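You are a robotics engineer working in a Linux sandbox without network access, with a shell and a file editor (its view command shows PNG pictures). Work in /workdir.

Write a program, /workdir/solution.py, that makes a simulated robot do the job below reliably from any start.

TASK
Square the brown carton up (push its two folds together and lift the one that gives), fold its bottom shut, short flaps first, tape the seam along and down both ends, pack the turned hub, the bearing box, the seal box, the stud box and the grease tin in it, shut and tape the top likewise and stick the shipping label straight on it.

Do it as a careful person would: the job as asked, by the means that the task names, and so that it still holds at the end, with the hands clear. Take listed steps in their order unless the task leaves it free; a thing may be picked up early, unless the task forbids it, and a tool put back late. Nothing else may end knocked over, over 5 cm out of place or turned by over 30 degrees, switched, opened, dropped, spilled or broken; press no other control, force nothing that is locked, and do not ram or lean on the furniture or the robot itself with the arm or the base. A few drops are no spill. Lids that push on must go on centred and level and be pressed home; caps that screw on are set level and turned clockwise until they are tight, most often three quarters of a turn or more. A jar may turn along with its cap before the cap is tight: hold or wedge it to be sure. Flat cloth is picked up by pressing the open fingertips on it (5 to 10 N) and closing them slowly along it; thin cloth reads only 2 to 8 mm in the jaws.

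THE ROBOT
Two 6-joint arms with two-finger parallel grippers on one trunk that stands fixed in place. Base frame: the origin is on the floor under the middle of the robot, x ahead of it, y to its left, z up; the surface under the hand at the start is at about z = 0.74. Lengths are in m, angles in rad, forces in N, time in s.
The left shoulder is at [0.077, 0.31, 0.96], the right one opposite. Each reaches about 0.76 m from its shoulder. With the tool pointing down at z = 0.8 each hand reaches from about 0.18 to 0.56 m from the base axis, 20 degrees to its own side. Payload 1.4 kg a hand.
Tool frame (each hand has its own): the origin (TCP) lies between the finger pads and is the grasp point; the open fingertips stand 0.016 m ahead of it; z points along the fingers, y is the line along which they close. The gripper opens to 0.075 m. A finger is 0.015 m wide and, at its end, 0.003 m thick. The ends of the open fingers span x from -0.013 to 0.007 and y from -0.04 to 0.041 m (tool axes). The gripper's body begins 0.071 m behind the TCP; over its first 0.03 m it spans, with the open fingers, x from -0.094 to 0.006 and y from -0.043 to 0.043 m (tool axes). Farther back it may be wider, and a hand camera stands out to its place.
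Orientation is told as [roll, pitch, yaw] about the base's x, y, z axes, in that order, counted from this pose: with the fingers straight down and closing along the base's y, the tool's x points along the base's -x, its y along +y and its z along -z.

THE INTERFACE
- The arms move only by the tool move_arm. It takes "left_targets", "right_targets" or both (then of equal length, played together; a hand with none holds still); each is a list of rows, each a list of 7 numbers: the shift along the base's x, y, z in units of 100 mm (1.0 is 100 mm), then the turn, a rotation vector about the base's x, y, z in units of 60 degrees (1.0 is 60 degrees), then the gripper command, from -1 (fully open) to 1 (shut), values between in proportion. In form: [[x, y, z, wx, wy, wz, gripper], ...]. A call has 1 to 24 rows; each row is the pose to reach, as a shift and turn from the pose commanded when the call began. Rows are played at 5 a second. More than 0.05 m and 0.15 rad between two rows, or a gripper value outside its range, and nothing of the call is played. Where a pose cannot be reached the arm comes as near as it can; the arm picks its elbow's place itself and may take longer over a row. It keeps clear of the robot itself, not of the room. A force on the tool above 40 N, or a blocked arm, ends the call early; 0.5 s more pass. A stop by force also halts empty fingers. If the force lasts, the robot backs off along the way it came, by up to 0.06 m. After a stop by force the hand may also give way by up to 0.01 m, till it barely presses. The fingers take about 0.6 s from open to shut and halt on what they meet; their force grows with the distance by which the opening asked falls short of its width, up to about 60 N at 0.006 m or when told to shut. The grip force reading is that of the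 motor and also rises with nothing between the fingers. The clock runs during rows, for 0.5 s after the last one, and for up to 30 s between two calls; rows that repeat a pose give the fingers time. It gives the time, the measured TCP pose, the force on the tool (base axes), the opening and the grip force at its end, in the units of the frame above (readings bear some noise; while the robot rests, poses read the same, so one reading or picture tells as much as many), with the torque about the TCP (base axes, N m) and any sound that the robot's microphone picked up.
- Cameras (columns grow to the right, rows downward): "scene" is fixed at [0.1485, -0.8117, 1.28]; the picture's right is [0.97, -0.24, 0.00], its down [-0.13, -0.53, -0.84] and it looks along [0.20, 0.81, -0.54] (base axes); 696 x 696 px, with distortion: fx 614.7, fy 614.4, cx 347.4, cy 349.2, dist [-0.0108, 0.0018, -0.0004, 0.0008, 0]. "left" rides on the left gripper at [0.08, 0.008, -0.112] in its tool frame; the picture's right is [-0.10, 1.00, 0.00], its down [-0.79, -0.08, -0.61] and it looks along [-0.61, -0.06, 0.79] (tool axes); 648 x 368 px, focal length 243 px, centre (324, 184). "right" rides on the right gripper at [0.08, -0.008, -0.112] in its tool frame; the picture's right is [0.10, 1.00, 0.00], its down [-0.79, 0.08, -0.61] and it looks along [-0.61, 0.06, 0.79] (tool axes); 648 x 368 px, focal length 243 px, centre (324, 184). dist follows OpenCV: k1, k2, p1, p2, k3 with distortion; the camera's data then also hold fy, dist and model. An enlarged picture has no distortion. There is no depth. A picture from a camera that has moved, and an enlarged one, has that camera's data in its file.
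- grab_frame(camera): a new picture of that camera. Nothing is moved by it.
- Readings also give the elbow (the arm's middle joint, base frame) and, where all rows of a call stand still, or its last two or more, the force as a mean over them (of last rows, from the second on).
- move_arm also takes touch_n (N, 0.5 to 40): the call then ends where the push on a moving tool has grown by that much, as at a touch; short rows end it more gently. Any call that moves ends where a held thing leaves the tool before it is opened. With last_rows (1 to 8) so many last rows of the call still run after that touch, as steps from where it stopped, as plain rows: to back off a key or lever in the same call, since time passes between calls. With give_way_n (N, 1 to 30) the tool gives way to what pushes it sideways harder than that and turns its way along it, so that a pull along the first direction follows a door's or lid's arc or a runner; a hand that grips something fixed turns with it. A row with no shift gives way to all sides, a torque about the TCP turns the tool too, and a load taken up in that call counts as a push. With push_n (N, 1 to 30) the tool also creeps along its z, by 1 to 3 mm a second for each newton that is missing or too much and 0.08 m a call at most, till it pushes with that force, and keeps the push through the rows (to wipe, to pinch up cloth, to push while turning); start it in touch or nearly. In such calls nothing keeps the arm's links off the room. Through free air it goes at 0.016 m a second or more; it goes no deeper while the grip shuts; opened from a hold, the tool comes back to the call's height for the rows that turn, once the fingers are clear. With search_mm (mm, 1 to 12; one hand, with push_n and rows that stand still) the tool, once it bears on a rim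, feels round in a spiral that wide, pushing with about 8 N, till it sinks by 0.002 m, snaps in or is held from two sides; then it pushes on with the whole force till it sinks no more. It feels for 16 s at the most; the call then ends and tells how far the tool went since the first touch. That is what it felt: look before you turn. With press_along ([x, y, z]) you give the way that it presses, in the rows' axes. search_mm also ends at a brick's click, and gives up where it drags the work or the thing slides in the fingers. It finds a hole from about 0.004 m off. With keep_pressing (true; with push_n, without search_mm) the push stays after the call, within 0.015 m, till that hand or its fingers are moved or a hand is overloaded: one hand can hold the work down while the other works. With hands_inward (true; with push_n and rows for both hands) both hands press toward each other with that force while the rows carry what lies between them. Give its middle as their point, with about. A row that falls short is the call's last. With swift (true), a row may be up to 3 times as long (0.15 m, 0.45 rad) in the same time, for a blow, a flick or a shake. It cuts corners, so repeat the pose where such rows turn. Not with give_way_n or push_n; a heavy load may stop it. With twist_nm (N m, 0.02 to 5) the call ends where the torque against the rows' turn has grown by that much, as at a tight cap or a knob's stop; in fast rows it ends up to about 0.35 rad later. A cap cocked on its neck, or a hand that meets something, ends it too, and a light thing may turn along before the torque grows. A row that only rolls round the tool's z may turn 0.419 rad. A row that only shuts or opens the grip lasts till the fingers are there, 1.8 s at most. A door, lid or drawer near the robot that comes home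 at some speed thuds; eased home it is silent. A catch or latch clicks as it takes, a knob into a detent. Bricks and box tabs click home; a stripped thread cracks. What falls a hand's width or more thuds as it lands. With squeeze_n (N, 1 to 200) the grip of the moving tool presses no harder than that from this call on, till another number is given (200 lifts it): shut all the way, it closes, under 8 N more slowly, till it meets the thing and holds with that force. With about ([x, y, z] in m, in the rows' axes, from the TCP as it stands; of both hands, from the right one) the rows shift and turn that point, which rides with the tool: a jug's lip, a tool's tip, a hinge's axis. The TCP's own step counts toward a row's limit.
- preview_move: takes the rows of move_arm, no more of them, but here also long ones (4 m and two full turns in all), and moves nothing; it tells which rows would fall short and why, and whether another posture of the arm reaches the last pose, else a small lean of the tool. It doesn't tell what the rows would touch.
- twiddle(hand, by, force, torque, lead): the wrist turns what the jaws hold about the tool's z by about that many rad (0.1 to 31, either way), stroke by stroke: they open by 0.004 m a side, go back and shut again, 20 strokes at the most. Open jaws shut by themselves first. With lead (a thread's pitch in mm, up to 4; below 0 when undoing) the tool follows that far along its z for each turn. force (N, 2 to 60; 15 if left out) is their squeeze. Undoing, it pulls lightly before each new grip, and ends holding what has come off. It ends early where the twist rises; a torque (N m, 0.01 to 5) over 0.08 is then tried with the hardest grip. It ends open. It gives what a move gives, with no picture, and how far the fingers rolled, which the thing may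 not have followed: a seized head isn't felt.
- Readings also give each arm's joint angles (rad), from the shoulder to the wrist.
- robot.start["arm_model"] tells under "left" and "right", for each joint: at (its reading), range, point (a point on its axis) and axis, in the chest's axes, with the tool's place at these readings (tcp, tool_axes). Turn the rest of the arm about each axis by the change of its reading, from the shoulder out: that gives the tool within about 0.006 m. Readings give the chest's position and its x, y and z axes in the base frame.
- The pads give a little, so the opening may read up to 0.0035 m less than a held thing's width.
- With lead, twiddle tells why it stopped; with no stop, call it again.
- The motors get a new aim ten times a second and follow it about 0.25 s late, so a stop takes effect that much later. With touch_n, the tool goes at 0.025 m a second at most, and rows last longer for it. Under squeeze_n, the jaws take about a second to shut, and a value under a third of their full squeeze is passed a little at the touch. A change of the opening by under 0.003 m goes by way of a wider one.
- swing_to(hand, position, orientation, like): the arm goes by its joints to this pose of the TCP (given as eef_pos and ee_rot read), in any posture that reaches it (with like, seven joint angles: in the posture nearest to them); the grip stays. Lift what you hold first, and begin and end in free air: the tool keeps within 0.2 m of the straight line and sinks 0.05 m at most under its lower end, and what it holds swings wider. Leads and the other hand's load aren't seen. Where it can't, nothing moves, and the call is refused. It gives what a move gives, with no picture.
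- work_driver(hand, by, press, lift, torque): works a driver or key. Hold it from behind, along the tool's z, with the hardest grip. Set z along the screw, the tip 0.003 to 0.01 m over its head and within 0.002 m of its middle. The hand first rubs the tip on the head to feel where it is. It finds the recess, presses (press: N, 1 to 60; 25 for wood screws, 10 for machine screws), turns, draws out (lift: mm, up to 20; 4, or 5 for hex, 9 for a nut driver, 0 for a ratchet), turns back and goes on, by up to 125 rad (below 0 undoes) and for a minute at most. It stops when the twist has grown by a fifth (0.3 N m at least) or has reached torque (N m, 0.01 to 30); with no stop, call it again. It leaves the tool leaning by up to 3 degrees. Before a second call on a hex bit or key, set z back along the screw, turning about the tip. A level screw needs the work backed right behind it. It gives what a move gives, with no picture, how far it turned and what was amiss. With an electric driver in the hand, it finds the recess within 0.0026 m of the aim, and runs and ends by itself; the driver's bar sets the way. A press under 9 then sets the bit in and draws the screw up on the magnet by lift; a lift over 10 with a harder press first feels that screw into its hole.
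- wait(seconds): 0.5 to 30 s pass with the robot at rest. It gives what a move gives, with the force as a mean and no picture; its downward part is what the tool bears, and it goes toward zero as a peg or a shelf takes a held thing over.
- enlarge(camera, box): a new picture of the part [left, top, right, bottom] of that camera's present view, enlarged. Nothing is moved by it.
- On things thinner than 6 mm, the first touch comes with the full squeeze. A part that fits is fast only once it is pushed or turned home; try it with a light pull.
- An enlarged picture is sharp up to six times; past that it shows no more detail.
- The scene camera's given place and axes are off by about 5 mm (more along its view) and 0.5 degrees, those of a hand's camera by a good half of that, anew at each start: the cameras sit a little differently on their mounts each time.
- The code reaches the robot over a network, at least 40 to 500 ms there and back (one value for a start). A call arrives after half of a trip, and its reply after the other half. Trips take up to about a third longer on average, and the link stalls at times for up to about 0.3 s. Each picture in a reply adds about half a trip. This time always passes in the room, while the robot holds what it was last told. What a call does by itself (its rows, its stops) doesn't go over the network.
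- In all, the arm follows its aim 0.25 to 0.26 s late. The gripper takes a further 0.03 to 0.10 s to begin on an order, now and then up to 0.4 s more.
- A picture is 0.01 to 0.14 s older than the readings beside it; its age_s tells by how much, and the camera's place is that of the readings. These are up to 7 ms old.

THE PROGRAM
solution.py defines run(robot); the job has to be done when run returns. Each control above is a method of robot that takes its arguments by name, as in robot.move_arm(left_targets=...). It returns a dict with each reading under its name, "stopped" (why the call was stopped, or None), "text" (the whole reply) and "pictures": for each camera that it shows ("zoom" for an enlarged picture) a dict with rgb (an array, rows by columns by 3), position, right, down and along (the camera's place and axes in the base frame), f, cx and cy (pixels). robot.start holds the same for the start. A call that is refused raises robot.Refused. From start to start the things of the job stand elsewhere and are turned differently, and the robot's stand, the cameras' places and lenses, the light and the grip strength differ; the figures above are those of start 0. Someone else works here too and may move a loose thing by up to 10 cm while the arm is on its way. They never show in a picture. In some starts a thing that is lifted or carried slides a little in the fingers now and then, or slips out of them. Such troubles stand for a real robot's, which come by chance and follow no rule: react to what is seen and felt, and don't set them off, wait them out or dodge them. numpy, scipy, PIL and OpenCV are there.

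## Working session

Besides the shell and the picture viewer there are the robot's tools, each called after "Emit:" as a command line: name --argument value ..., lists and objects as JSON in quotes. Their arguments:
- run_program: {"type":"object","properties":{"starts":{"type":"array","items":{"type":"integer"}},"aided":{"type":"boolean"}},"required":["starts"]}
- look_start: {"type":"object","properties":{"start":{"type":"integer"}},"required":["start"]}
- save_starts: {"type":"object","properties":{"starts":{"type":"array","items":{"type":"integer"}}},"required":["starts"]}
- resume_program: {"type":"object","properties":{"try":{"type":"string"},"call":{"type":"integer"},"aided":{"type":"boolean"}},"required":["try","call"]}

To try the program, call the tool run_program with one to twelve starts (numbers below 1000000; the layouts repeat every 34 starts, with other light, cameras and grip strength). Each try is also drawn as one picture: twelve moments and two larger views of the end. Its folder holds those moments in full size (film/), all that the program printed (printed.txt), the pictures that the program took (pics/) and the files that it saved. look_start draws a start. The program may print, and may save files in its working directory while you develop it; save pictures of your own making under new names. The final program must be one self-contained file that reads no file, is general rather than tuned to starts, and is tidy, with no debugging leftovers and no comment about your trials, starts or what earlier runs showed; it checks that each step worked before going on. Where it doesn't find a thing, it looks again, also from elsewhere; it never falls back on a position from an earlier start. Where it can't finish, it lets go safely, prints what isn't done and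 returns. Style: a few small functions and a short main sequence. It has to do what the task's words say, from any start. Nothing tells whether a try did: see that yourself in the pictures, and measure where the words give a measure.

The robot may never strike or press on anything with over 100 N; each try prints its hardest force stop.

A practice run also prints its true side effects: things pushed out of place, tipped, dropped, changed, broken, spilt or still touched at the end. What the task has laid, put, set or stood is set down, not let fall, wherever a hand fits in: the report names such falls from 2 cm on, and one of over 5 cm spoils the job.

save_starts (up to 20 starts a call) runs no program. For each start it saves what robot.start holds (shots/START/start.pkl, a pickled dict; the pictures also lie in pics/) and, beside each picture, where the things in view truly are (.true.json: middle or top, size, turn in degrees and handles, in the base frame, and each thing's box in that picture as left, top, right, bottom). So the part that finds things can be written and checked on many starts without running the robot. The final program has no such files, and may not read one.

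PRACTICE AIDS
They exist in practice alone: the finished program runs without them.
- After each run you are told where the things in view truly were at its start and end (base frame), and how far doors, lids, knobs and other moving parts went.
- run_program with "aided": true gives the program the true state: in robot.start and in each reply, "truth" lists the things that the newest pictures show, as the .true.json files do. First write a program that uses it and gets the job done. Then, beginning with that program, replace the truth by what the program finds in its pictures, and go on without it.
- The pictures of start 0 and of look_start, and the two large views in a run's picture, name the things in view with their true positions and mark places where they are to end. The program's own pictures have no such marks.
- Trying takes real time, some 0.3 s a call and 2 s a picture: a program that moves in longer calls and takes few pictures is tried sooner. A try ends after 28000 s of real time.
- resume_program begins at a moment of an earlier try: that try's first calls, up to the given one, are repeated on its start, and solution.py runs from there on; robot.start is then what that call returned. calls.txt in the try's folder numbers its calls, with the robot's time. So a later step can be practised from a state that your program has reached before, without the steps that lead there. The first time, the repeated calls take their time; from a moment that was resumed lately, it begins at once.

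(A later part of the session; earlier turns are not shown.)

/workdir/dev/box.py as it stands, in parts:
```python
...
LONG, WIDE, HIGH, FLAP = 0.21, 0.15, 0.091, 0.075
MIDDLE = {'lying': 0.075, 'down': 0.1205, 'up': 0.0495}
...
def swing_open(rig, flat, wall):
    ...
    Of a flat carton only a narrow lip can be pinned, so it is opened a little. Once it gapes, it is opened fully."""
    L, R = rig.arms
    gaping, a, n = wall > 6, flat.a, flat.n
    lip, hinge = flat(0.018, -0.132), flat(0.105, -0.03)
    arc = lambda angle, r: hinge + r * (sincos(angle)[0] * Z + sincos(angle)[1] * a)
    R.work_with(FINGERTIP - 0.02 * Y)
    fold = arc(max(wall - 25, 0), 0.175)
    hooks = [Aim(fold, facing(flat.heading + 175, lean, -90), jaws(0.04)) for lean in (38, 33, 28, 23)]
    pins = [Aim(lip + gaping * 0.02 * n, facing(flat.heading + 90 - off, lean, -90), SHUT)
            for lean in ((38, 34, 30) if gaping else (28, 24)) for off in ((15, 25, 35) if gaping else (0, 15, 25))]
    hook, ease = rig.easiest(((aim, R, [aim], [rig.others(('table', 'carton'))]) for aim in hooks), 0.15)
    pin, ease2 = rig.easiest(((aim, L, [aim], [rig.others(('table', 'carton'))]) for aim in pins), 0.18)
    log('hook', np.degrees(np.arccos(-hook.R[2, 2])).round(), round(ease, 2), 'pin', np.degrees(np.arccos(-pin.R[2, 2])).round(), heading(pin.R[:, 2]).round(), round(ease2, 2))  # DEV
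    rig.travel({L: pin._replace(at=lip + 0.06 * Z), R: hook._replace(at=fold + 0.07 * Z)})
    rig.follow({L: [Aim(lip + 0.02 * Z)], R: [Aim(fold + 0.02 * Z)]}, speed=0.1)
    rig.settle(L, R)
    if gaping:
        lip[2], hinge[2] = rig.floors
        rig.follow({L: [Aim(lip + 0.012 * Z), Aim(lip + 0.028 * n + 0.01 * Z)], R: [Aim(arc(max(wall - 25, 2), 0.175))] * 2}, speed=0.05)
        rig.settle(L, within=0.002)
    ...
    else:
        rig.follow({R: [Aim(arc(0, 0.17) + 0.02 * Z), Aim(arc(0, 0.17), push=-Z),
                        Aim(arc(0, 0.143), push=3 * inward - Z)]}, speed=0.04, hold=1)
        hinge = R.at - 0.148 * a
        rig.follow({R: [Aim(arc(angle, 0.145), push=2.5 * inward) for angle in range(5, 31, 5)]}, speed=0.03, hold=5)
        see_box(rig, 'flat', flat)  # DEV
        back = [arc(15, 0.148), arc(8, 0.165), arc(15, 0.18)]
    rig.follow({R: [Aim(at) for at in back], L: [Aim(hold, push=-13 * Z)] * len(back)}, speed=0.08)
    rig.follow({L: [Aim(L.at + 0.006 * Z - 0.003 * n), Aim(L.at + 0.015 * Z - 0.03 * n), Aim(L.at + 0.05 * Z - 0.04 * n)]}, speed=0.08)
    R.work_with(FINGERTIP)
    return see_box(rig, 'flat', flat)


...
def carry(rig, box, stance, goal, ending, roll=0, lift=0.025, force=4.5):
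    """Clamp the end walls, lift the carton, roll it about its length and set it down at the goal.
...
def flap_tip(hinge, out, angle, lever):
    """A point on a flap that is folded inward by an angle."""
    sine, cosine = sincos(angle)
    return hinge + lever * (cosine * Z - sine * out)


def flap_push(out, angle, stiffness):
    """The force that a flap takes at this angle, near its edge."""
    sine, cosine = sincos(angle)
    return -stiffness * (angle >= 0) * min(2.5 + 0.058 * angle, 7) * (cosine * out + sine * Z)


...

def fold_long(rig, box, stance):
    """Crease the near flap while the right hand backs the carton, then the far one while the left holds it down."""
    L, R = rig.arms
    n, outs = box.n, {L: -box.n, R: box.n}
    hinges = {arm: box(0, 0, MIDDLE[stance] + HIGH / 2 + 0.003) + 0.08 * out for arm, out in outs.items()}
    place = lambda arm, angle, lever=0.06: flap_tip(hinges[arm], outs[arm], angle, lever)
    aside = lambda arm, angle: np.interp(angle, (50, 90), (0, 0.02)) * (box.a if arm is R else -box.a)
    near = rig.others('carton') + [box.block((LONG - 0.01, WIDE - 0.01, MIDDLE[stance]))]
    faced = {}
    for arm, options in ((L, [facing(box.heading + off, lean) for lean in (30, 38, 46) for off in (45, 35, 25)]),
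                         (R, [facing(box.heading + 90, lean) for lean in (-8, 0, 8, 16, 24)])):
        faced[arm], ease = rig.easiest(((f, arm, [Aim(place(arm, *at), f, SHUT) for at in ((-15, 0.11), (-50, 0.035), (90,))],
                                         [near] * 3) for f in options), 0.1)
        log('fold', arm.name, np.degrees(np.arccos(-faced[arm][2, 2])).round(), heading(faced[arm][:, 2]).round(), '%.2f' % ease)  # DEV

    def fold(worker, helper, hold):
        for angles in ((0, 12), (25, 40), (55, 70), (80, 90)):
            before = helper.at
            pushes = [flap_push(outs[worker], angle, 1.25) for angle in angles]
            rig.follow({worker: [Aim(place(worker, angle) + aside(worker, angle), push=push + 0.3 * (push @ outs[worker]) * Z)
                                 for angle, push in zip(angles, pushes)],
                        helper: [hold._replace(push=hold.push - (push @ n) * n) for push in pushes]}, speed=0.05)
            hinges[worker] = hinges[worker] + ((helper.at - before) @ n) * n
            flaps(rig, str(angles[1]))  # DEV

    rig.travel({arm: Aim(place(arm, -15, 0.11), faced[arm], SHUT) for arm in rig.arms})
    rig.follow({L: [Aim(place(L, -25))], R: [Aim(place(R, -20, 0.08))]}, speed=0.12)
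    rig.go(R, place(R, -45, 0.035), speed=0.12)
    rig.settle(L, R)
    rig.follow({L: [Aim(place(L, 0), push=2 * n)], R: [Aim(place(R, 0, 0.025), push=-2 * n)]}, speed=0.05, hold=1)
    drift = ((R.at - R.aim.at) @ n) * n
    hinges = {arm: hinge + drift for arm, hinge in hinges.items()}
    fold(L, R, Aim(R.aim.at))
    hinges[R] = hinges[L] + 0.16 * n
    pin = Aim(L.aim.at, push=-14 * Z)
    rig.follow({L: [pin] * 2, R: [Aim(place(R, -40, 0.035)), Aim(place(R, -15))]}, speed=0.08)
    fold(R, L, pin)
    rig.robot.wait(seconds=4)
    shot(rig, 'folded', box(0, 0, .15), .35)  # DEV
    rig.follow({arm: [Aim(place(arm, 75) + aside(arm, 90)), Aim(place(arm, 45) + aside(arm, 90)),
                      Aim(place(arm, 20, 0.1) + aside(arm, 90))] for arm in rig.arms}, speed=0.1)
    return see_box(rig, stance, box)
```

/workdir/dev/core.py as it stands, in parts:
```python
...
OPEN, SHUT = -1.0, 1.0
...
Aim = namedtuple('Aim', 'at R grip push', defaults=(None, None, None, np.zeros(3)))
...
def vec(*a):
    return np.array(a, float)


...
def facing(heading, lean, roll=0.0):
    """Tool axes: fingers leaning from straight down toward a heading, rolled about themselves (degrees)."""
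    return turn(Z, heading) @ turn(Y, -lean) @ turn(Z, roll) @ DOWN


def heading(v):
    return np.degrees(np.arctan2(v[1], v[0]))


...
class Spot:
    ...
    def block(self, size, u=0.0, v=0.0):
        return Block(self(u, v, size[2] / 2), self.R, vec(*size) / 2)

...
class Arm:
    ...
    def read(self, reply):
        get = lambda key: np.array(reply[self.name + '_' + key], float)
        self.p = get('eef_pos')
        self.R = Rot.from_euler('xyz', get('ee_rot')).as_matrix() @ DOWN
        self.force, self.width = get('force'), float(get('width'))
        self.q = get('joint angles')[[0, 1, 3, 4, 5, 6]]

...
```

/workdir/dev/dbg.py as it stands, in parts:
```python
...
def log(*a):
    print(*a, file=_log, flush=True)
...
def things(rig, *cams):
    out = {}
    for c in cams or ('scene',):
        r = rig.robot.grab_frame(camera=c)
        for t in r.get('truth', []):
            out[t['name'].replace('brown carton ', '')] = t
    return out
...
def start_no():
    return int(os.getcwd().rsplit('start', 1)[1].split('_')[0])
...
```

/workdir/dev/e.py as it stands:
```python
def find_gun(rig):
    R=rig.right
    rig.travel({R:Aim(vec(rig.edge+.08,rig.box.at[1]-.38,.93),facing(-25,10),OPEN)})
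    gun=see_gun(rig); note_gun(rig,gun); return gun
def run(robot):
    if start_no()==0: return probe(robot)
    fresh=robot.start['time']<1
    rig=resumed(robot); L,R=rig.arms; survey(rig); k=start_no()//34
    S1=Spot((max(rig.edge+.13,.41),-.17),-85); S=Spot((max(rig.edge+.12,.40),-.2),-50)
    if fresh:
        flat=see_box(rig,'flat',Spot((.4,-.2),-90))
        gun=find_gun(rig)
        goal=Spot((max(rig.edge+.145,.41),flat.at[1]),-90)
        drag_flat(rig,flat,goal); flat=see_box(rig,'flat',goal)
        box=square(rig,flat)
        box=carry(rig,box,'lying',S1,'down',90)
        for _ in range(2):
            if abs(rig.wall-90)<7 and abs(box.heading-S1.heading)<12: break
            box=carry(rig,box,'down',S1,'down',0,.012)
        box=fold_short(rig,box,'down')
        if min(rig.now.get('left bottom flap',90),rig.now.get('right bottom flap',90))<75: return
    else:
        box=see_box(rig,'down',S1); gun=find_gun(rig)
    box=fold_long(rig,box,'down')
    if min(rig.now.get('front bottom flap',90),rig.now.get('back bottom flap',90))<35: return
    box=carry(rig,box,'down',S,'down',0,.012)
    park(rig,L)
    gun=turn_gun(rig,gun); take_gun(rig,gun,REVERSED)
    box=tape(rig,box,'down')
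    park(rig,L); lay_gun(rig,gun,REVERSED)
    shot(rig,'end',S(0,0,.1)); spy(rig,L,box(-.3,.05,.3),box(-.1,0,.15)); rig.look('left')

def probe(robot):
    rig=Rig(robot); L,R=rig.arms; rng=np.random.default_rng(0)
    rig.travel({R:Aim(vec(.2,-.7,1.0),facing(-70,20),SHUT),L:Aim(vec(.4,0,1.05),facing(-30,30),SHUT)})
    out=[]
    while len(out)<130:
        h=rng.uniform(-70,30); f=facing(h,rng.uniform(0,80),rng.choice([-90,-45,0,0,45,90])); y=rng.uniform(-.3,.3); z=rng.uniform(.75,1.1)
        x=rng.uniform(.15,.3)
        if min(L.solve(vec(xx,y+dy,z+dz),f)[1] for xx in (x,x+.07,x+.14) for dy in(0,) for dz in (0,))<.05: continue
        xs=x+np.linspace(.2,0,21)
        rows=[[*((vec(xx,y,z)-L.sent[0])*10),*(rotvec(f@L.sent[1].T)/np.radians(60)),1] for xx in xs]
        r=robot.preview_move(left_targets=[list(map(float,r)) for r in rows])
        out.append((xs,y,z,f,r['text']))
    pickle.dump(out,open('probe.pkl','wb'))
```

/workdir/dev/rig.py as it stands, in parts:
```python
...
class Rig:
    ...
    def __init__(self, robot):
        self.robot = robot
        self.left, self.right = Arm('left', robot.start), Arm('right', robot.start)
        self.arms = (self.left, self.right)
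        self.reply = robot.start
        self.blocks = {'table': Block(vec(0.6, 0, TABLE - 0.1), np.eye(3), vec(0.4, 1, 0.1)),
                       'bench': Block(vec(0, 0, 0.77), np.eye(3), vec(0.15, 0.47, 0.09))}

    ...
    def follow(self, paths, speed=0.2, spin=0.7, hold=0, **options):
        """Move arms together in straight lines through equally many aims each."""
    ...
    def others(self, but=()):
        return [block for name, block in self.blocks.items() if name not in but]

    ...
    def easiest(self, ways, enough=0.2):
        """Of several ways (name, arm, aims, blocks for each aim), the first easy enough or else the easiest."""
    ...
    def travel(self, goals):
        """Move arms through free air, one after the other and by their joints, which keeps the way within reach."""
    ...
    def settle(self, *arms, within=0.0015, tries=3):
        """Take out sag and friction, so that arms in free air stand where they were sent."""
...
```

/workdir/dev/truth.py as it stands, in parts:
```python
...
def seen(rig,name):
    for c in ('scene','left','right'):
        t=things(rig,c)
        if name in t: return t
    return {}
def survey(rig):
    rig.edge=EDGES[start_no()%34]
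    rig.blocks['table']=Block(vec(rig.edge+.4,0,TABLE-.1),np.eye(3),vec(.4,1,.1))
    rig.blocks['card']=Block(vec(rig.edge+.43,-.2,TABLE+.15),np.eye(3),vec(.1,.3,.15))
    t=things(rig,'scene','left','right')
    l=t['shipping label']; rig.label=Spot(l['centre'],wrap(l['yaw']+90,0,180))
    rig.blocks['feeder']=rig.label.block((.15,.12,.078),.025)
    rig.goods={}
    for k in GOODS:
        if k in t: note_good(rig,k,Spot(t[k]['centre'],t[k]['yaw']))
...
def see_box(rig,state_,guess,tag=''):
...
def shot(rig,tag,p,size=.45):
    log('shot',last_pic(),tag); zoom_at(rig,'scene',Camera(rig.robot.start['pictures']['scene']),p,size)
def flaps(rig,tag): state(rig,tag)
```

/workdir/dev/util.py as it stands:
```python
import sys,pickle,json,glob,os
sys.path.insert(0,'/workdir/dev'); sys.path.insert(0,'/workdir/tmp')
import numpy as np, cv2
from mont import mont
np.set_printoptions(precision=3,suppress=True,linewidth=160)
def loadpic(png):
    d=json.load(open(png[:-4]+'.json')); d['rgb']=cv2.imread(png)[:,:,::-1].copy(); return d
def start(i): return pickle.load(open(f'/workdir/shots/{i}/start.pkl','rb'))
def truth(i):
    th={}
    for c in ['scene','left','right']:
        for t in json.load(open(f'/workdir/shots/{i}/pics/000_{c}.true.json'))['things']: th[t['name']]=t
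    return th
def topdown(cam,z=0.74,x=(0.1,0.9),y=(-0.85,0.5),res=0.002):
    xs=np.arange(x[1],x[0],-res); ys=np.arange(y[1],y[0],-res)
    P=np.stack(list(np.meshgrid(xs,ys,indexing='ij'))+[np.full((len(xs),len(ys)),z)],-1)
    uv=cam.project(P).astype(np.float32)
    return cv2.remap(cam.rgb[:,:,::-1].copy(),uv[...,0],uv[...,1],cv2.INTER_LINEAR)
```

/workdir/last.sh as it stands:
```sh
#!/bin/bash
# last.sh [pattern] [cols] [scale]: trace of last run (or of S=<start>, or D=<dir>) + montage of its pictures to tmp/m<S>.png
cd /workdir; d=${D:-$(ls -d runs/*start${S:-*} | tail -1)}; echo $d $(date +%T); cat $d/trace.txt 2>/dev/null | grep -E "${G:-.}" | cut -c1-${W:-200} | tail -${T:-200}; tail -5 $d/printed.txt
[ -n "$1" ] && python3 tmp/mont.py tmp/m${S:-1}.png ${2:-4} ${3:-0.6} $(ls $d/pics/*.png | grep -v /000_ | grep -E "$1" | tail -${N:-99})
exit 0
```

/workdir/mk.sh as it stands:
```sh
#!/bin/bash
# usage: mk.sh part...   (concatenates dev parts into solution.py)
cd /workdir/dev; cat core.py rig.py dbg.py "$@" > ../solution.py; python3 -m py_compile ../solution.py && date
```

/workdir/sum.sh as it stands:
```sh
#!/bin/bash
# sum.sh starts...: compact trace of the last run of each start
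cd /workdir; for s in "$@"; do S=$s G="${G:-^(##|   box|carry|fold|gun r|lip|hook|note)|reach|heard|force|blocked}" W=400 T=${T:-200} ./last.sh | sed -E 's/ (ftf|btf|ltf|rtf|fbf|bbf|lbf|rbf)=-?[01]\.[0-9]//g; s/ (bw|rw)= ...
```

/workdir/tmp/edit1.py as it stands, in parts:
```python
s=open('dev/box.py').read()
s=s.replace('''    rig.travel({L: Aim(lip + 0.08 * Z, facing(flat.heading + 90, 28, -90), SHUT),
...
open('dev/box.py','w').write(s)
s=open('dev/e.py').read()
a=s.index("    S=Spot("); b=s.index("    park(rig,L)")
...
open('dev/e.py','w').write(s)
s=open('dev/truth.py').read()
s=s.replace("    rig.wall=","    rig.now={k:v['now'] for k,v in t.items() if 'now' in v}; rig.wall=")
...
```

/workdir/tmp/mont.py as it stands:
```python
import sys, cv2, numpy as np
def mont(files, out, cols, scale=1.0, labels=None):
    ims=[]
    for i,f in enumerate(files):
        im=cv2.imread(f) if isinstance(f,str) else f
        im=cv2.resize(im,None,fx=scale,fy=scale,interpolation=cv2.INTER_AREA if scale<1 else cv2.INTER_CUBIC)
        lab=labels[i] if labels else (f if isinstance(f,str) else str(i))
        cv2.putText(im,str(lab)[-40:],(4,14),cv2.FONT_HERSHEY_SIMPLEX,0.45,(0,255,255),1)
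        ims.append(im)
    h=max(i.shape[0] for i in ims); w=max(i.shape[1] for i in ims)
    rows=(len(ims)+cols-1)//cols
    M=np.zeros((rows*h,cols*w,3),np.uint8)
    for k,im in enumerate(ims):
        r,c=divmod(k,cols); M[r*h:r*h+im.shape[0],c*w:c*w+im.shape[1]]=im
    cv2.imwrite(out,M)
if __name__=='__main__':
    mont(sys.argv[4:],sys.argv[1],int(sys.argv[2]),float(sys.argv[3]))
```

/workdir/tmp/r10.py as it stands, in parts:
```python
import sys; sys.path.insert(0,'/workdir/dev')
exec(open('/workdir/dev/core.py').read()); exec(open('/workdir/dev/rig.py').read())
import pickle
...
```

```bash
cd /workdir; python3 - <<'E'
s=open('dev/rig.py').read()
s=s.replace("vec(0.15, 0.47, 0.09))","vec(0.165, 0.48, 0.1))")
open('dev/rig.py','w').write(s)
s=open('dev/box.py').read()
a=s.index('def fold_long(')
s=s[:a]+'''def fold_long(rig, box, stance):
    """Crease the far flap while the right hand backs the carton, then the near one while the left holds it down."""
    L, R = rig.arms
    n, outs = box.n, {L: box.n, R: -box.n}
    hinges = {arm: box(0, 0, MIDDLE[stance] + HIGH / 2 + 0.003) + 0.08 * out for arm, out in outs.items()}

    def aim(arm, style, angle, lever=0.06):
        out = outs[arm]
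        aside = np.interp(angle, (50, 90), (0, 0.025)) * np.cross(Z, out)
        faced = facing(heading(-out) + style[0], np.interp(angle, (0, 70), (style[1], 42)), style[2])
        return Aim(flap_tip(hinges[arm], out, angle, lever) + aside, faced, SHUT)

    near = rig.others('carton') + [box.block((LONG - 0.01, WIDE - 0.01, MIDDLE[stance]))]
    style = {}
    for arm, offs in ((L, (45, 55, 65)), (R, (45, 55, 65, 35))):
        styles = [(off, lean, roll) for off in offs for lean in (55, 45, 65) for roll in (0, -20, 20)]
        style[arm], ease = rig.easiest(((s, arm, [aim(arm, s, angle) for angle in (-25, 30, 90)], [near] * 3)
                                        for s in styles), 0.06)
        log('fold', arm.name, style[arm], '%.2f' % ease)  # DEV

    def fold(worker, helper, hold):
        for angles in ((0, 12), (25, 40), (55, 70), (80, 90)):
            before = helper.at
            pushes = [flap_push(outs[worker], angle, 1.25) for angle in angles]
            rig.follow({worker: [aim(worker, style[worker], angle)._replace(push=push + 0.3 * (push @ outs[worker]) * Z)
                                 for angle, push in zip(angles, pushes)],
                        helper: [hold._replace(push=hold.push - (push @ n) * n) for push in pushes]}, speed=0.05)
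            hinges[worker] = hinges[worker] + ((helper.at - before) @ n) * n
            flaps(rig, str(angles[1]))  # DEV

    backing = lambda *pose: aim(R, (20, 55, 0), *pose)._replace(R=facing(box.heading + 110, 55))
    rig.travel({L: aim(L, style[L], -15, 0.11), R: backing(-50, 0.05)})
    rig.follow({L: [aim(L, style[L], -25)], R: [backing(-45, 0.035)]}, speed=0.12)
    rig.settle(L, R)
    rig.follow({L: [aim(L, style[L], 0)._replace(push=-2 * n)], R: [backing(0, 0.025)._replace(push=2 * n)]}, speed=0.05, hold=1)
    hinges[L] = hinges[L] + ((R.at - R.aim.at) @ n) * n
    fold(L, R, Aim(R.aim.at))
    hinges[R] = hinges[L] - 0.16 * n
    pin = Aim(L.aim.at, push=-14 * Z)
    rig.follow({L: [pin] * 2, R: [backing(-40, 0.045), aim(R, style[R], -15)]}, speed=0.08)
    fold(R, L, pin)
    rig.robot.wait(seconds=4)
    shot(rig, 'folded', box(0, 0, .15), .35)  # DEV
    rig.follow({arm: [aim(arm, style[arm], *pose) for pose in ((75,), (50,), (20, 0.1))] for arm in rig.arms}, speed=0.1)
    return see_box(rig, stance, box)
'''
s=s.replace('''    pin, ease2 = rig.easiest(((aim, L, [aim], [rig.others(('table', 'carton'))]) for aim in pins), 0.18)''',
'''    pin, ease2 = rig.easiest(((aim, L, [aim._replace(at=lip + 0.03 * Z)], [rig.others(('table', 'carton'))]) for aim in pins), 0.05)''')
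s=s.replace("Aim(lip + gaping * 0.02 * n, facing","Aim(lip, facing").replace("(38, 34, 30) if gaping else (28, 24)","(38, 34, 30, 26) if gaping else (28, 24, 20)")
s=s.replace("Aim(L.at + 0.015 * Z - 0.03 * n), Aim(L.at + 0.05 * Z - 0.04 * n)]}","Aim(lip + 0.02 * Z), Aim(lip + 0.06 * Z)]}")
open('dev/box.py','w').write(s)
s=open('dev/e.py').read()
s=s[:s.index('def probe')].replace("    if start_no()==0: return probe(robot)\n","")
s=s.replace('''    else:
        box=see_box(rig,'down',S1); gun=find_gun(rig)
''','''        box=carry(rig,box,'down',S,'down',0,.012)
    else:
        box=see_box(rig,'down',S); gun=find_gun(rig)
''').replace('''return
    box=carry(rig,box,'down',S,'down',0,.012)
    park''','''return
    park''')
open('dev/e.py','w').write(s)
E
./mk.sh truth.py box.py tape.py e.py; S=7 G=. T=70 W=150 D=runs/037_start7 ./last.sh | sed -n '1,3p' >/dev/null;  grep -n -A22 "^## 060" runs/037_start7/trace.txt | cut -c1-150; python3 tmp/mont.py tmp/m7.png 4 0.55 $(ls runs/037_start7/pics/*.png | grep -E '0(60|7[0-9]|8[01])_')
```

```text
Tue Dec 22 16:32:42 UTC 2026
71:## 060 lying front [0.489, -0.139, 0.742] yaw -97.0 tilt 0 bbf=0.0 bw=102.6 fbf=-0.1 lbf=0.4 lw=77.4 rbf=0.0 rtf=-0.0 rw=77.4
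72-   box [ 0.491 -0.123] -97.0 off [-16.  -0.] 0
73-carry left (75, 90) -0.05
74-carry right (74.0, 60, -45) 0.20
75-L t88 at 456,35,1006 e -2,0,2 d 0,0,0 F 0,0,-1 w60.5 
76-L t94 at 509,12,857 e -6,-3,16 d -1,-3,-1 F -2,1,0 w60.5 
77-L t94 at 507,14,826 e -1,-2,11 d 0,-2,-1 F -2,0,2 w60.5 
78-R t97 at 474,-262,817 e 0,0,2 d 0,0,0 F -2,2,0 w0.0 
79-L t98 at 509,2,827 e 3,1,12 d 0,-2,0 F 2,0,0 w60.1 
80-R t98 at 475,-247,814 e 0,0,-1 d 0,0,0 F 3,-3,-1 w0.0 
81-L t99 at 509,1,827 e 3,0,12 d -1,-2,0 F 0,1,4 w60.2 
82-L t100 at 509,1,826 e 3,0,11 d -1,-3,0 F -1,2,6 w59.7 
83-R t100 at 474,-247,814 e -2,0,-1 d 0,0,0 F -1,0,-1 w0.0 
84-L t101 at 509,0,826 e 3,-1,11 d -1,-3,0 F 0,2,7 w59.6 
85-R t101 at 476,-247,815 e 1,0,0 d 0,0,0 F 2,-3,-1 w0.0 
86-L t103 at 511,-17,828 e 7,2,13 d -1,-3,1 F 0,8,7 w59.7 
87-R t103 at 482,-231,816 e 4,-4,1 d 0,-1,0 F -1,-5,0 w0.0 
88-shot 060 clamp
89-L t106 at 456,-39,864 e -11,-1,-34 d 2,6,0 F -1,3,-2 w60.0 
90-R t106 at 463,-246,898 e 3,1,0 d 0,0,0 F 1,-3,0 w0.0 
91-shot 073 mid
92-L t110 at 411,-68,841 e -5,-2,-20 d 1,4,0 F -1,5,1 w60.1 
93-R t110 at 436,-274,868 e 1,0,7 d 0,0,0 F -1,-5,2 w0.0 
```

Emit:
resume_program --try "runs/037_start59" --call 89 --aided true

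```text
start 59: the program crashed; ended at 166 s after 3 calls; force stops 0; side effects: none; picture: runs/040_start59/film.png
truly, at the start (base frame, m): brown carton middle [0.458, -0.148, 0.742], turned -90.0 degrees; turned hub middle [0.463, 0.252, 0.755], turned 162.0 degrees; brown carton inside top [0.418, -0.148, 0.818], turned -90.0 degrees; bearing box middle [0.614, 0.219, 0.75], turned 138.0 degrees; seal box middle [0.363, 0.161, 0.751], turned 166.0 degrees; stud box middle [0.463, 0.052, 0.754], turned -57.0 degrees; grease tin middle [0.339, 0.003, 0.753], turned -130.0 degrees; shipping label middle [0.604, 0.104, 0.815], turned -95.0 degrees; brown carton back bottom flap middle [0.375, -0.299, 0.751], turned to 0.0 degrees (shut 90.0, open 0.0); brown carton front bottom flap middle [0.374, -0.149, 0.742], turned to 0.0 degrees (shut 90.0, open 0.0); brown carton left bottom flap middle [0.377, -0.118, 0.748], turned to 0.0 degrees (shut 90.0, open 0.0); brown carton back wall middle [0.459, -0.298, 0.751], turned to 178.0 degrees (shut 90.0, open 0.0); brown carton right bottom flap middle [0.379, -0.329, 0.744], turned to -0.0 degrees (shut 90.0, open 0.0); brown carton left wall middle [0.457, -0.118, 0.748], turned to 2.0 degrees (shut 90.0, open 0.0); brown carton right wall middle [0.459, -0.328, 0.744], turned to 2.0 degrees (shut 90.0, open 0.0); brown carton back top flap middle [0.542, -0.297, 0.751], turned to 0.0 degrees (shut 90.0, open 0.0)
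truly, at the end (base frame, m): brown carton middle [0.389, -0.248, 0.861], turned -51.0 degrees; turned hub middle [0.463, 0.252, 0.755], turned 162.0 degrees; seal box middle [0.363, 0.161, 0.751], turned 166.0 degrees; stud box middle [0.463, 0.052, 0.754], turned -57.0 degrees; grease tin middle [0.339, 0.003, 0.753], turned -130.0 degrees; brown carton right wall middle [0.515, -0.281, 0.861], turned to 91.5 degrees (shut 90.0, open 0.0); brown carton left wall middle [0.381, -0.115, 0.861], turned to 91.5 degrees (shut 90.0, open 0.0); brown carton right bottom flap middle [0.49, -0.252, 0.904], turned to 89.2 degrees (shut 90.0, open 0.0); brown carton left top flap middle [0.381, -0.115, 0.782], turned to 0.0 degrees (shut 90.0, open 0.0); brown carton right top flap middle [0.514, -0.282, 0.782], turned to -0.0 degrees (shut 90.0, open 0.0); brown carton left bottom flap middle [0.405, -0.144, 0.904], turned to 88.7 degrees (shut 90.0, open 0.0); brown carton front bottom flap middle [0.389, -0.248, 0.945], turned to 0.0 degrees (shut 90.0, open 0.0); brown carton back wall middle [0.506, -0.149, 0.861], turned to 88.5 degrees (shut 90.0, open 0.0); brown carton back bottom flap middle [0.506, -0.149, 0.945], turned to 0.0 degrees (shut 90.0, open 0.0); brown carton front top flap middle [0.389, -0.248, 0.778], turned to 0.0 degrees (shut 90.0, open 0.0); brown carton back top flap middle [0.506, -0.149, 0.778], turned to 0.9 degrees (shut 90.0, open 0.0)
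truly, parts that move: brown carton back bottom flap turns from 90 (shut) to 0 (open) degrees: 0 at the start, 0 to 0 on the way, 0 at the end; brown carton front bottom flap turns from 90 (shut) to 0 (open) degrees: 0 at the start, 0 to 0 on the way, 0 at the end; brown carton left bottom flap turns from 90 (shut) to 0 (open) degrees: 0 at the start, 0 to 88.9 on the way, 88.7 at the end; brown carton back wall turns from 90 (shut) to 0 (open) degrees: 178 at the start, 88.4 to 178 on the way, 88.5 at the end; brown carton right bottom flap turns from 90 (shut) to 0 (open) degrees: -0 at the start, -0 to 89.4 on the way, 89.2 at the end; brown carton left wall turns from 90 (shut) to 0 (open) degrees: 2 at the start, 2 to 91.6 on the way, 91.5 at the end; brown carton right wall turns from 90 (shut) to 0 (open) degrees: 2 at the start, 2 to 91.6 on the way, 91.5 at the end; brown carton back top flap turns from 90 (shut) to 0 (open) degrees: 0 at the start, 0 to 0.9 on the way, 0.9 at the end
Traceback (most recent call last):
  File "solution.py", line 872, in run
    rig=resumed(robot); L,R=rig.arms; survey(rig); k=start_no()//34
                                      ~~~~~~^^^^^
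  File "solution.py", line 481, in survey
    l=t['shipping label']; rig.label=Spot(l['centre'],wrap(l['yaw']+90,0,180))
      ~^^^^^^^^^^^^^^^^^^
KeyError: 'shipping label'
```

```bash
cd /workdir; ./sum.sh 59
```

```text
runs/040_start59 16:33:14
                                      ~~~~~~^^^^^
  File "solution.py", line 481, in survey
    l=t['shipping label']; rig.label=Spot(l['centre'],wrap(l['yaw']+90,0,180))
      ~^^^^^^^^^^^^^^^^^^
KeyError: 'shipping label'
```

View /workdir/tmp/m7.png

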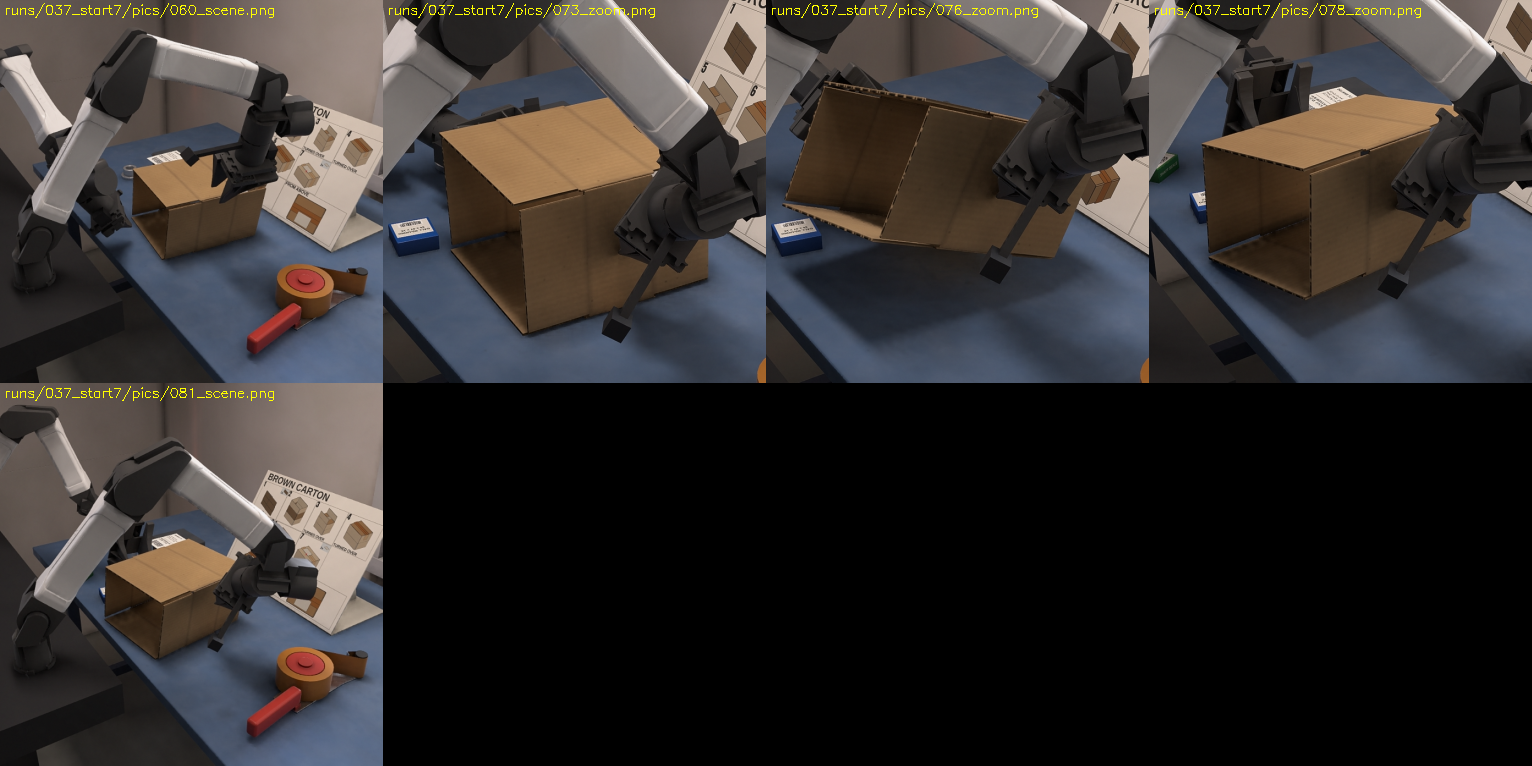

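```bash
cd /workdir; python3 - <<'E'
s=open('dev/truth.py').read()
s=s.replace("""    t=things(rig,'scene','left','right')
    l=t[""","""    t={}
    for c in ('scene','left','right'):
        t.update({v['name']:v for v in json.load(open('/workdir/shots/%d/pics/000_%s.true.json'%(start_no()%34,c)))['things']})
    if rig.robot.start['time']>1: t.update(things(rig,'scene'))
    l=t[""")
open('dev/truth.py','w').write(s)
E
./mk.sh truth.py box.py tape.py e.py; cat > tmp/lay.py <<'E'
import sys; sys.path.insert(0,'/workdir/dev')
from util import *
EDGES=[.216,.21,.33,.296,.288,.316,.32,.296,.308,.224,.288,.288,.28,.236,.22,.308,.22,.32,.30,.224,.32,.24,.316,.264,.316,.32,.268,.26,.32,.316,.32,.296,.288,.264]
f=lambda t:'(%4d %4d %4d)'%(t['centre'][0]*1000,t['centre'][1]*1000,t['yaw']) if t else '       -        '
for i in np.argsort(EDGES):
    t=truth(i); s=start(i)['pictures']['scene']
    print('%2d'%i,EDGES[i],'box',f(t.get('brown carton')),'lab',f(t.get('shipping label')),'gun',f(t.get('red tape gun')),'card',f(t.get('carton leaflet')),'cam',np.round(s['position'],2))
E
python3 tmp/lay.py
```

```text
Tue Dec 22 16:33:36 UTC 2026
 1 0.21 box ( 422 -203 -124) lab ( 553   52  -78) gun        -         card        -         cam [-0.02 -0.82  1.3 ]
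 0 0.216 box ( 311 -149  -84) lab ( 532  105  -76) gun        -         card        -         cam [ 0.15 -0.81  1.28]
14 0.22 box        -         lab ( 535  137  -93) gun        -         card        -         cam [ 0.02 -0.82  1.24]
16 0.22 box        -         lab ( 517  152 -102) gun        -         card        -         cam [ 0.19 -0.9   1.19]
19 0.224 box ( 400 -175  -90) lab ( 518   60  -90) gun        -         card        -         cam [ 0.19 -0.85  1.26]
 9 0.224 box ( 413 -179  -86) lab ( 555   22  -96) gun        -         card        -         cam [ 0.2  -0.92  1.09]
13 0.236 box ( 377  -83  -87) lab ( 555  121  -84) gun        -         card        -         cam [-0.01  0.03  2.12]
21 0.24 box ( 407 -202  -76) lab ( 471    8  -88) gun        -         card        -         cam [-0.06 -0.76  1.22]
27 0.26 box ( 478 -260  -78) lab ( 613   17  -71) gun        -         card        -         cam [-0.08 -0.87  1.13]
23 0.264 box        -         lab ( 584   57  -91) gun        -         card        -         cam [-0.09 -1.02  1.29]
33 0.264 box        -         lab ( 585  205  -63) gun        -         card        -         cam [-0.02 -1.12  1.12]
26 0.268 box ( 394  -86  -86) lab ( 506  169  -82) gun        -         card        -         cam [-0.15 -1.48  1.32]
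12 0.28 box ( 425 -284  -79) lab ( 599   -8  -81) gun        -         card        -         cam [-0.12 -1.2   1.32]
11 0.288 box ( 467  -60  -95) lab ( 523  165  -67) gun        -         card        -         cam [ 0.08 -0.85  1.05]
 4 0.288 box ( 474 -267  -86) lab ( 541  -52  -90) gun        -         card        -         cam [-0.05 -0.85  1.28]
10 0.288 box ( 520 -295 -108) lab ( 643  -40  -99) gun        -         card        -         cam [-0.12 -0.85  1.19]
32 0.288 box ( 497 -202 -101) lab ( 568   17  -70) gun        -         card        -         cam [-0.01 -0.82  1.14]
 7 0.296 box ( 450 -125  -90) lab ( 568  110  -90) gun        -         card        -         cam [-0.09 -1.04  1.4 ]
31 0.296 box ( 421 -127  -75) lab ( 609  150  -95) gun        -         card        -         cam [ 0.07 -0.8   1.08]
 3 0.296 box ( 506 -262 -104) lab ( 658   12  -79) gun        -         card        -         cam [-0.71 -1.77  1.71]
18 0.3 box ( 445 -283  -91) lab ( 618  -40  -90) gun        -         card        -         cam [-0.12 -0.87  1.1 ]
 8 0.308 box ( 517 -201 -115) lab ( 608   15  -68) gun        -         card        -         cam [ 0.1  -0.85  1.22]
15 0.308 box ( 438 -192  -60) lab ( 621   76 -107) gun        -         card        -         cam [-0.03 -0.77  1.21]
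29 0.316 box ( 477 -132  -80) lab ( 563  114 -104) gun        -         card        -         cam [ 0.19 -0.79  1.24]
22 0.316 box ( 480 -300 -101) lab ( 612  -92  -88) gun        -         card        -         cam [-0.47 -1.38  1.58]
24 0.316 box ( 454 -247  -83) lab ( 588  -38  -87) gun        -         card        -         cam [-0.05 -0.8   1.15]
 5 0.316 box ( 426 -245  -76) lab ( 585   74  -77) gun        -         card        -         cam [-0.08 -0.75  1.27]
 6 0.32 box ( 432 -272  -62) lab ( 606  -25  -68) gun        -         card        -         cam [-0.06 -1.23  1.25]
28 0.32 box ( 500 -175  -90) lab ( 618   60  -90) gun        -         card        -         cam [-0.1  -0.67  1.22]
25 0.32 box ( 458 -148  -90) lab ( 604  104  -95) gun        -         card        -         cam [-0.05 -0.69  1.19]
20 0.32 box ( 499 -267  -80) lab ( 599  -15  -97) gun        -         card        -         cam [ 0.22 -0.97  1.06]
17 0.32 box ( 494 -157  -92) lab ( 664   57 -102) gun        -         card        -         cam [-0.43 -1.25  1.44]
30 0.32 box ( 450  -75  -90) lab ( 568  160  -90) gun        -         card        -         cam [-0.07 -1.1   1.19]
 2 0.33 box ( 491 -215  -77) lab ( 627   12  -91) gun        -         card        -         cam [ 0.17 -0.94  1.06]
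```

Emit:
resume_program --try "runs/037_start59" --call 89 --aided true

```text
start 59: the program ran to its end; ended at 212 s after 32 calls; force stops 0; side effects: none; picture: runs/041_start59/film.png
truly, at the start (base frame, m): brown carton middle [0.458, -0.148, 0.742], turned -90.0 degrees; turned hub middle [0.463, 0.252, 0.755], turned 162.0 degrees; brown carton inside top [0.418, -0.148, 0.818], turned -90.0 degrees; bearing box middle [0.614, 0.219, 0.75], turned 138.0 degrees; seal box middle [0.363, 0.161, 0.751], turned 166.0 degrees; stud box middle [0.463, 0.052, 0.754], turned -57.0 degrees; grease tin middle [0.339, 0.003, 0.753], turned -130.0 degrees; shipping label middle [0.604, 0.104, 0.815], turned -95.0 degrees; brown carton back bottom flap middle [0.375, -0.299, 0.751], turned to 0.0 degrees (shut 90.0, open 0.0); brown carton front bottom flap middle [0.374, -0.149, 0.742], turned to 0.0 degrees (shut 90.0, open 0.0); brown carton left bottom flap middle [0.377, -0.118, 0.748], turned to 0.0 degrees (shut 90.0, open 0.0); brown carton back wall middle [0.459, -0.298, 0.751], turned to 178.0 degrees (shut 90.0, open 0.0); brown carton right bottom flap middle [0.379, -0.329, 0.744], turned to -0.0 degrees (shut 90.0, open 0.0); brown carton left wall middle [0.457, -0.118, 0.748], turned to 2.0 degrees (shut 90.0, open 0.0); brown carton right wall middle [0.459, -0.328, 0.744], turned to 2.0 degrees (shut 90.0, open 0.0); brown carton back top flap middle [0.542, -0.297, 0.751], turned to 0.0 degrees (shut 90.0, open 0.0)
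truly, at the end (base frame, m): brown carton middle [0.383, -0.3, 0.861], turned -32.0 degrees; turned hub middle [0.463, 0.252, 0.755], turned 162.0 degrees; brown carton inside top [0.424, -0.235, 0.901], turned -32.0 degrees; bearing box middle [0.614, 0.219, 0.75], turned 138.0 degrees; seal box middle [0.363, 0.161, 0.751], turned 166.0 degrees; stud box middle [0.463, 0.052, 0.754], turned -57.0 degrees; grease tin middle [0.339, 0.003, 0.753], turned -130.0 degrees; brown carton back bottom flap middle [0.465, -0.182, 0.944], turned to 14.9 degrees (shut 90.0, open 0.0); brown carton front bottom flap middle [0.399, -0.274, 0.93], turned to 52.3 degrees (shut 90.0, open 0.0); brown carton left bottom flap middle [0.368, -0.202, 0.903], turned to 89.9 degrees (shut 90.0, open 0.0); brown carton right bottom flap middle [0.486, -0.272, 0.903], turned to 89.8 degrees (shut 90.0, open 0.0); brown carton back wall middle [0.47, -0.173, 0.861], turned to 92.6 degrees (shut 90.0, open 0.0); brown carton left wall middle [0.336, -0.18, 0.861], turned to 87.4 degrees (shut 90.0, open 0.0); brown carton right wall middle [0.517, -0.294, 0.861], turned to 87.4 degrees (shut 90.0, open 0.0); brown carton back top flap middle [0.471, -0.173, 0.778], turned to -0.7 degrees (shut 90.0, open 0.0); brown carton front top flap middle [0.384, -0.3, 0.778], turned to 0.4 degrees (shut 90.0, open 0.0)
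truly, parts that move: brown carton back bottom flap turns from 90 (shut) to 0 (open) degrees: 0 at the start, 0 to 31.6 on the way, 14.9 at the end; brown carton front bottom flap turns from 90 (shut) to 0 (open) degrees: 0 at the start, 0 to 90.3 on the way, 52.3 at the end; brown carton left bottom flap turns from 90 (shut) to 0 (open) degrees: 0 at the start, 0 to 90.1 on the way, 89.9 at the end; brown carton back wall turns from 90 (shut) to 0 (open) degrees: 178 at the start, 88.5 to 178 on the way, 92.6 at the end; brown carton right bottom flap turns from 90 (shut) to 0 (open) degrees: -0 at the start, -0 to 90.1 on the way, 89.8 at the end; brown carton left wall turns from 90 (shut) to 0 (open) degrees: 2 at the start, 2 to 91.5 on the way, 87.4 at the end; brown carton right wall turns from 90 (shut) to 0 (open) degrees: 2 at the start, 2 to 91.5 on the way, 87.4 at the end; brown carton back top flap turns from 90 (shut) to 0 (open) degrees: 0 at the start, -2.4 to 0.9 on the way, -0.7 at the end
```

```bash
cd /workdir; ./sum.sh 59
```

```text
runs/041_start59 16:34:34
## 117 down z0.861 tilt 90 lbf=88.7 lw=91.5 rbf=89.2 | box [ 0.447 -0.203] -51.0 off [7. 4.] -1
fold left (55, 65, 0) 0.06
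fold right (45, 55, 0) 0.06
## 130 12 z0.861 tilt 90 bbf=7.7 fbf=4.2 lbf=88.7 lw=88.6 rbf=89.2
## 132 40 z0.861 tilt 90 bbf=8.4 fbf=9.3 lbf=88.7 lw=87.4 rbf=89.2
## 134 70 z0.861 tilt 90 bbf=12.2 fbf=10.0 ftf=3.0 lbf=88.7 lw=87.6 rbf=89.2
## 136 90 z0.861 tilt 90 bbf=15.8 btf=-2.4 fbf=8.2 ftf=4.1 lbf=88.7 lw=87.9 rbf=89.2
## 139 12 z0.868 tilt 92 bbf=28.6 btf=-2.0 fbf=23.7 lbf=88.7 lw=87.4
## 141 40 z0.861 tilt 90 bbf=31.2 fbf=44.4 lbf=88.7 lw=88.4
## 143 70 z0.861 tilt 90 bbf=31.6 fbf=77.4 lbf=89.2 lw=88.7
## 145 90 z0.861 tilt 90 bbf=29.4 fbf=90.3 lbf=90.1 lw=88.8 rbf=90.1
## 149 down z0.861 tilt 90 bbf=14.9 fbf=52.3 lbf=89.9 lw=87.4 rbf=89.8 | box [ 0.419 -0.236] -32.0 off [  8. -43.] 19
```

```bash
cd /workdir; S=59 T=40 W=100 ./last.sh '1(3[0-9]|41)_scene' 3 0.7
```

```text
runs/041_start59 16:34:40
L t175 at 532,-137,1021 e 0,-2,6 d -1,0,0 F -5,2,-2 w0.3 
R t178 at 355,-280,939 e 0,-2,-2 d 0,0,0 F 0,1,0 w0.0 
L t180 at 529,-138,963 e 0,-1,0 d 0,0,1 F 4,-2,1 w0.3 
R t180 at 366,-271,935 e 0,-2,1 d 0,0,0 F 1,0,1 w0.0 
R t181 at 365,-268,931 e -1,1,-3 d 0,0,0 F -2,0,-1 w0.0 
R t182 at 365,-268,932 e -1,1,-2 d 0,0,0 F 1,0,0 w0.0 
R t182 at 366,-268,933 e 0,1,-1 d 0,0,0 F 0,-1,1 w0.0 
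L t184 at 504,-156,966 e -5,-3,-3 d -1,1,-1 F 2,1,-1 w0.3 
R t184 at 388,-253,939 e 2,1,5 d 0,-1,0 F -2,-1,0 w0.0 
L t186 at 496,-158,965 e -6,1,-3 d 0,2,0 F 0,4,2 w0.3 
R t186 at 389,-252,939 e 4,1,5 d 0,-1,1 F -3,-2,1 w0.0 
## 130 12 front [0.386, -0.25, 0.861] yaw -48.0 tilt 90 bbf=7.7 btf=0.8 bw=91.4 fbf=4.2 ftf=0.1 lbf=
L t189 at 492,-158,933 e 10,17,-22 d 3,1,3 F 2,7,0 w0.3 
R t189 at 388,-253,939 e 3,1,5 d 0,-1,1 F -5,-3,1 w0.0 
## 132 40 front [0.382, -0.254, 0.861] yaw -47.0 tilt 90 bbf=8.4 btf=-0.7 bw=92.6 fbf=9.3 ftf=1.7 lb
L t191 at 486,-154,919 e 26,23,-10 d 2,-2,5 F 3,6,4 w0.3 
R t191 at 387,-254,938 e 2,-1,4 d 0,-1,0 F -3,-3,3 w0.0 
## 134 70 front [0.38, -0.255, 0.861] yaw -47.0 tilt 90 bbf=12.2 btf=-1.8 bw=92.4 fbf=10.0 ftf=3.0 l
L t193 at 482,-145,901 e 34,26,-8 d 3,-3,6 F 7,1,8 w0.3 
R t193 at 384,-256,938 e -1,-2,4 d 0,0,-1 F -4,-2,3 w0.0 
## 136 90 front [0.379, -0.256, 0.861] yaw -47.0 tilt 90 bbf=15.8 btf=-2.4 bw=92.1 fbf=8.2 ftf=4.1 l
L t195 at 436,-126,847 e -11,45,-62 d 11,7,4 F 2,2,4 w0.3 
R t195 at 361,-277,957 e -10,-12,-10 d -3,2,0 F -3,-2,-2 w0.0 
R t197 at 386,-266,955 e -7,-19,-13 d -5,2,0 F -4,-7,-1 w0.0 
L t197 at 428,-126,845 e -20,44,-64 d 11,10,4 F 5,7,4 w0.3 
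## 139 12 front [0.371, -0.285, 0.868] yaw -31.0 tilt 92 bbf=28.6 btf=-2.0 bw=92.6 fbf=23.7 ftf=1.4 
R t199 at 405,-258,939 e -3,-22,-16 d -6,2,-1 F -4,-6,3 w0.0 
L t199 at 425,-126,843 e -23,45,-66 d 11,10,4 F 1,9,3 w0.3 
## 141 40 front [0.389, -0.288, 0.861] yaw -24.0 tilt 90 bbf=31.2 btf=-1.5 bw=91.6 fbf=44.4 ftf=1.4 
R t201 at 410,-248,919 e -18,-12,-10 d -4,5,-1 F -3,-4,6 w0.0 
L t201 at 425,-125,843 e -23,45,-66 d 11,10,4 F 5,4,5 w0.3 
## 143 70 front [0.389, -0.288, 0.861] yaw -24.0 tilt 90 bbf=31.6 btf=-1.5 bw=91.3 fbf=77.4 ftf=1.4 
R t203 at 411,-249,910 e -28,-7,1 d -3,6,-1 F -3,-2,12 w0.0 
L t203 at 429,-122,843 e -19,49,-66 d 12,9,3 F -2,6,3 w0.3 
## 145 90 front [0.389, -0.289, 0.861] yaw -24.0 tilt 90 bbf=29.4 btf=-1.7 bw=91.2 fbf=90.3 ftf=1.9 
shot 145 folded
L t212 at 481,-178,1012 e 0,-2,9 d -1,-1,0 F 4,-2,2 w0.3 
R t212 at 408,-236,1000 e 1,0,-3 d -1,0,0 F 0,0,0 w0.0 
## 149 down front [0.383, -0.3, 0.861] yaw -32.0 tilt 90 bbf=14.9 btf=-0.7 bw=92.6 fbf=52.3 ftf=0.4 
   box [ 0.419 -0.236] -32.0 off [  8. -43.] 19
```

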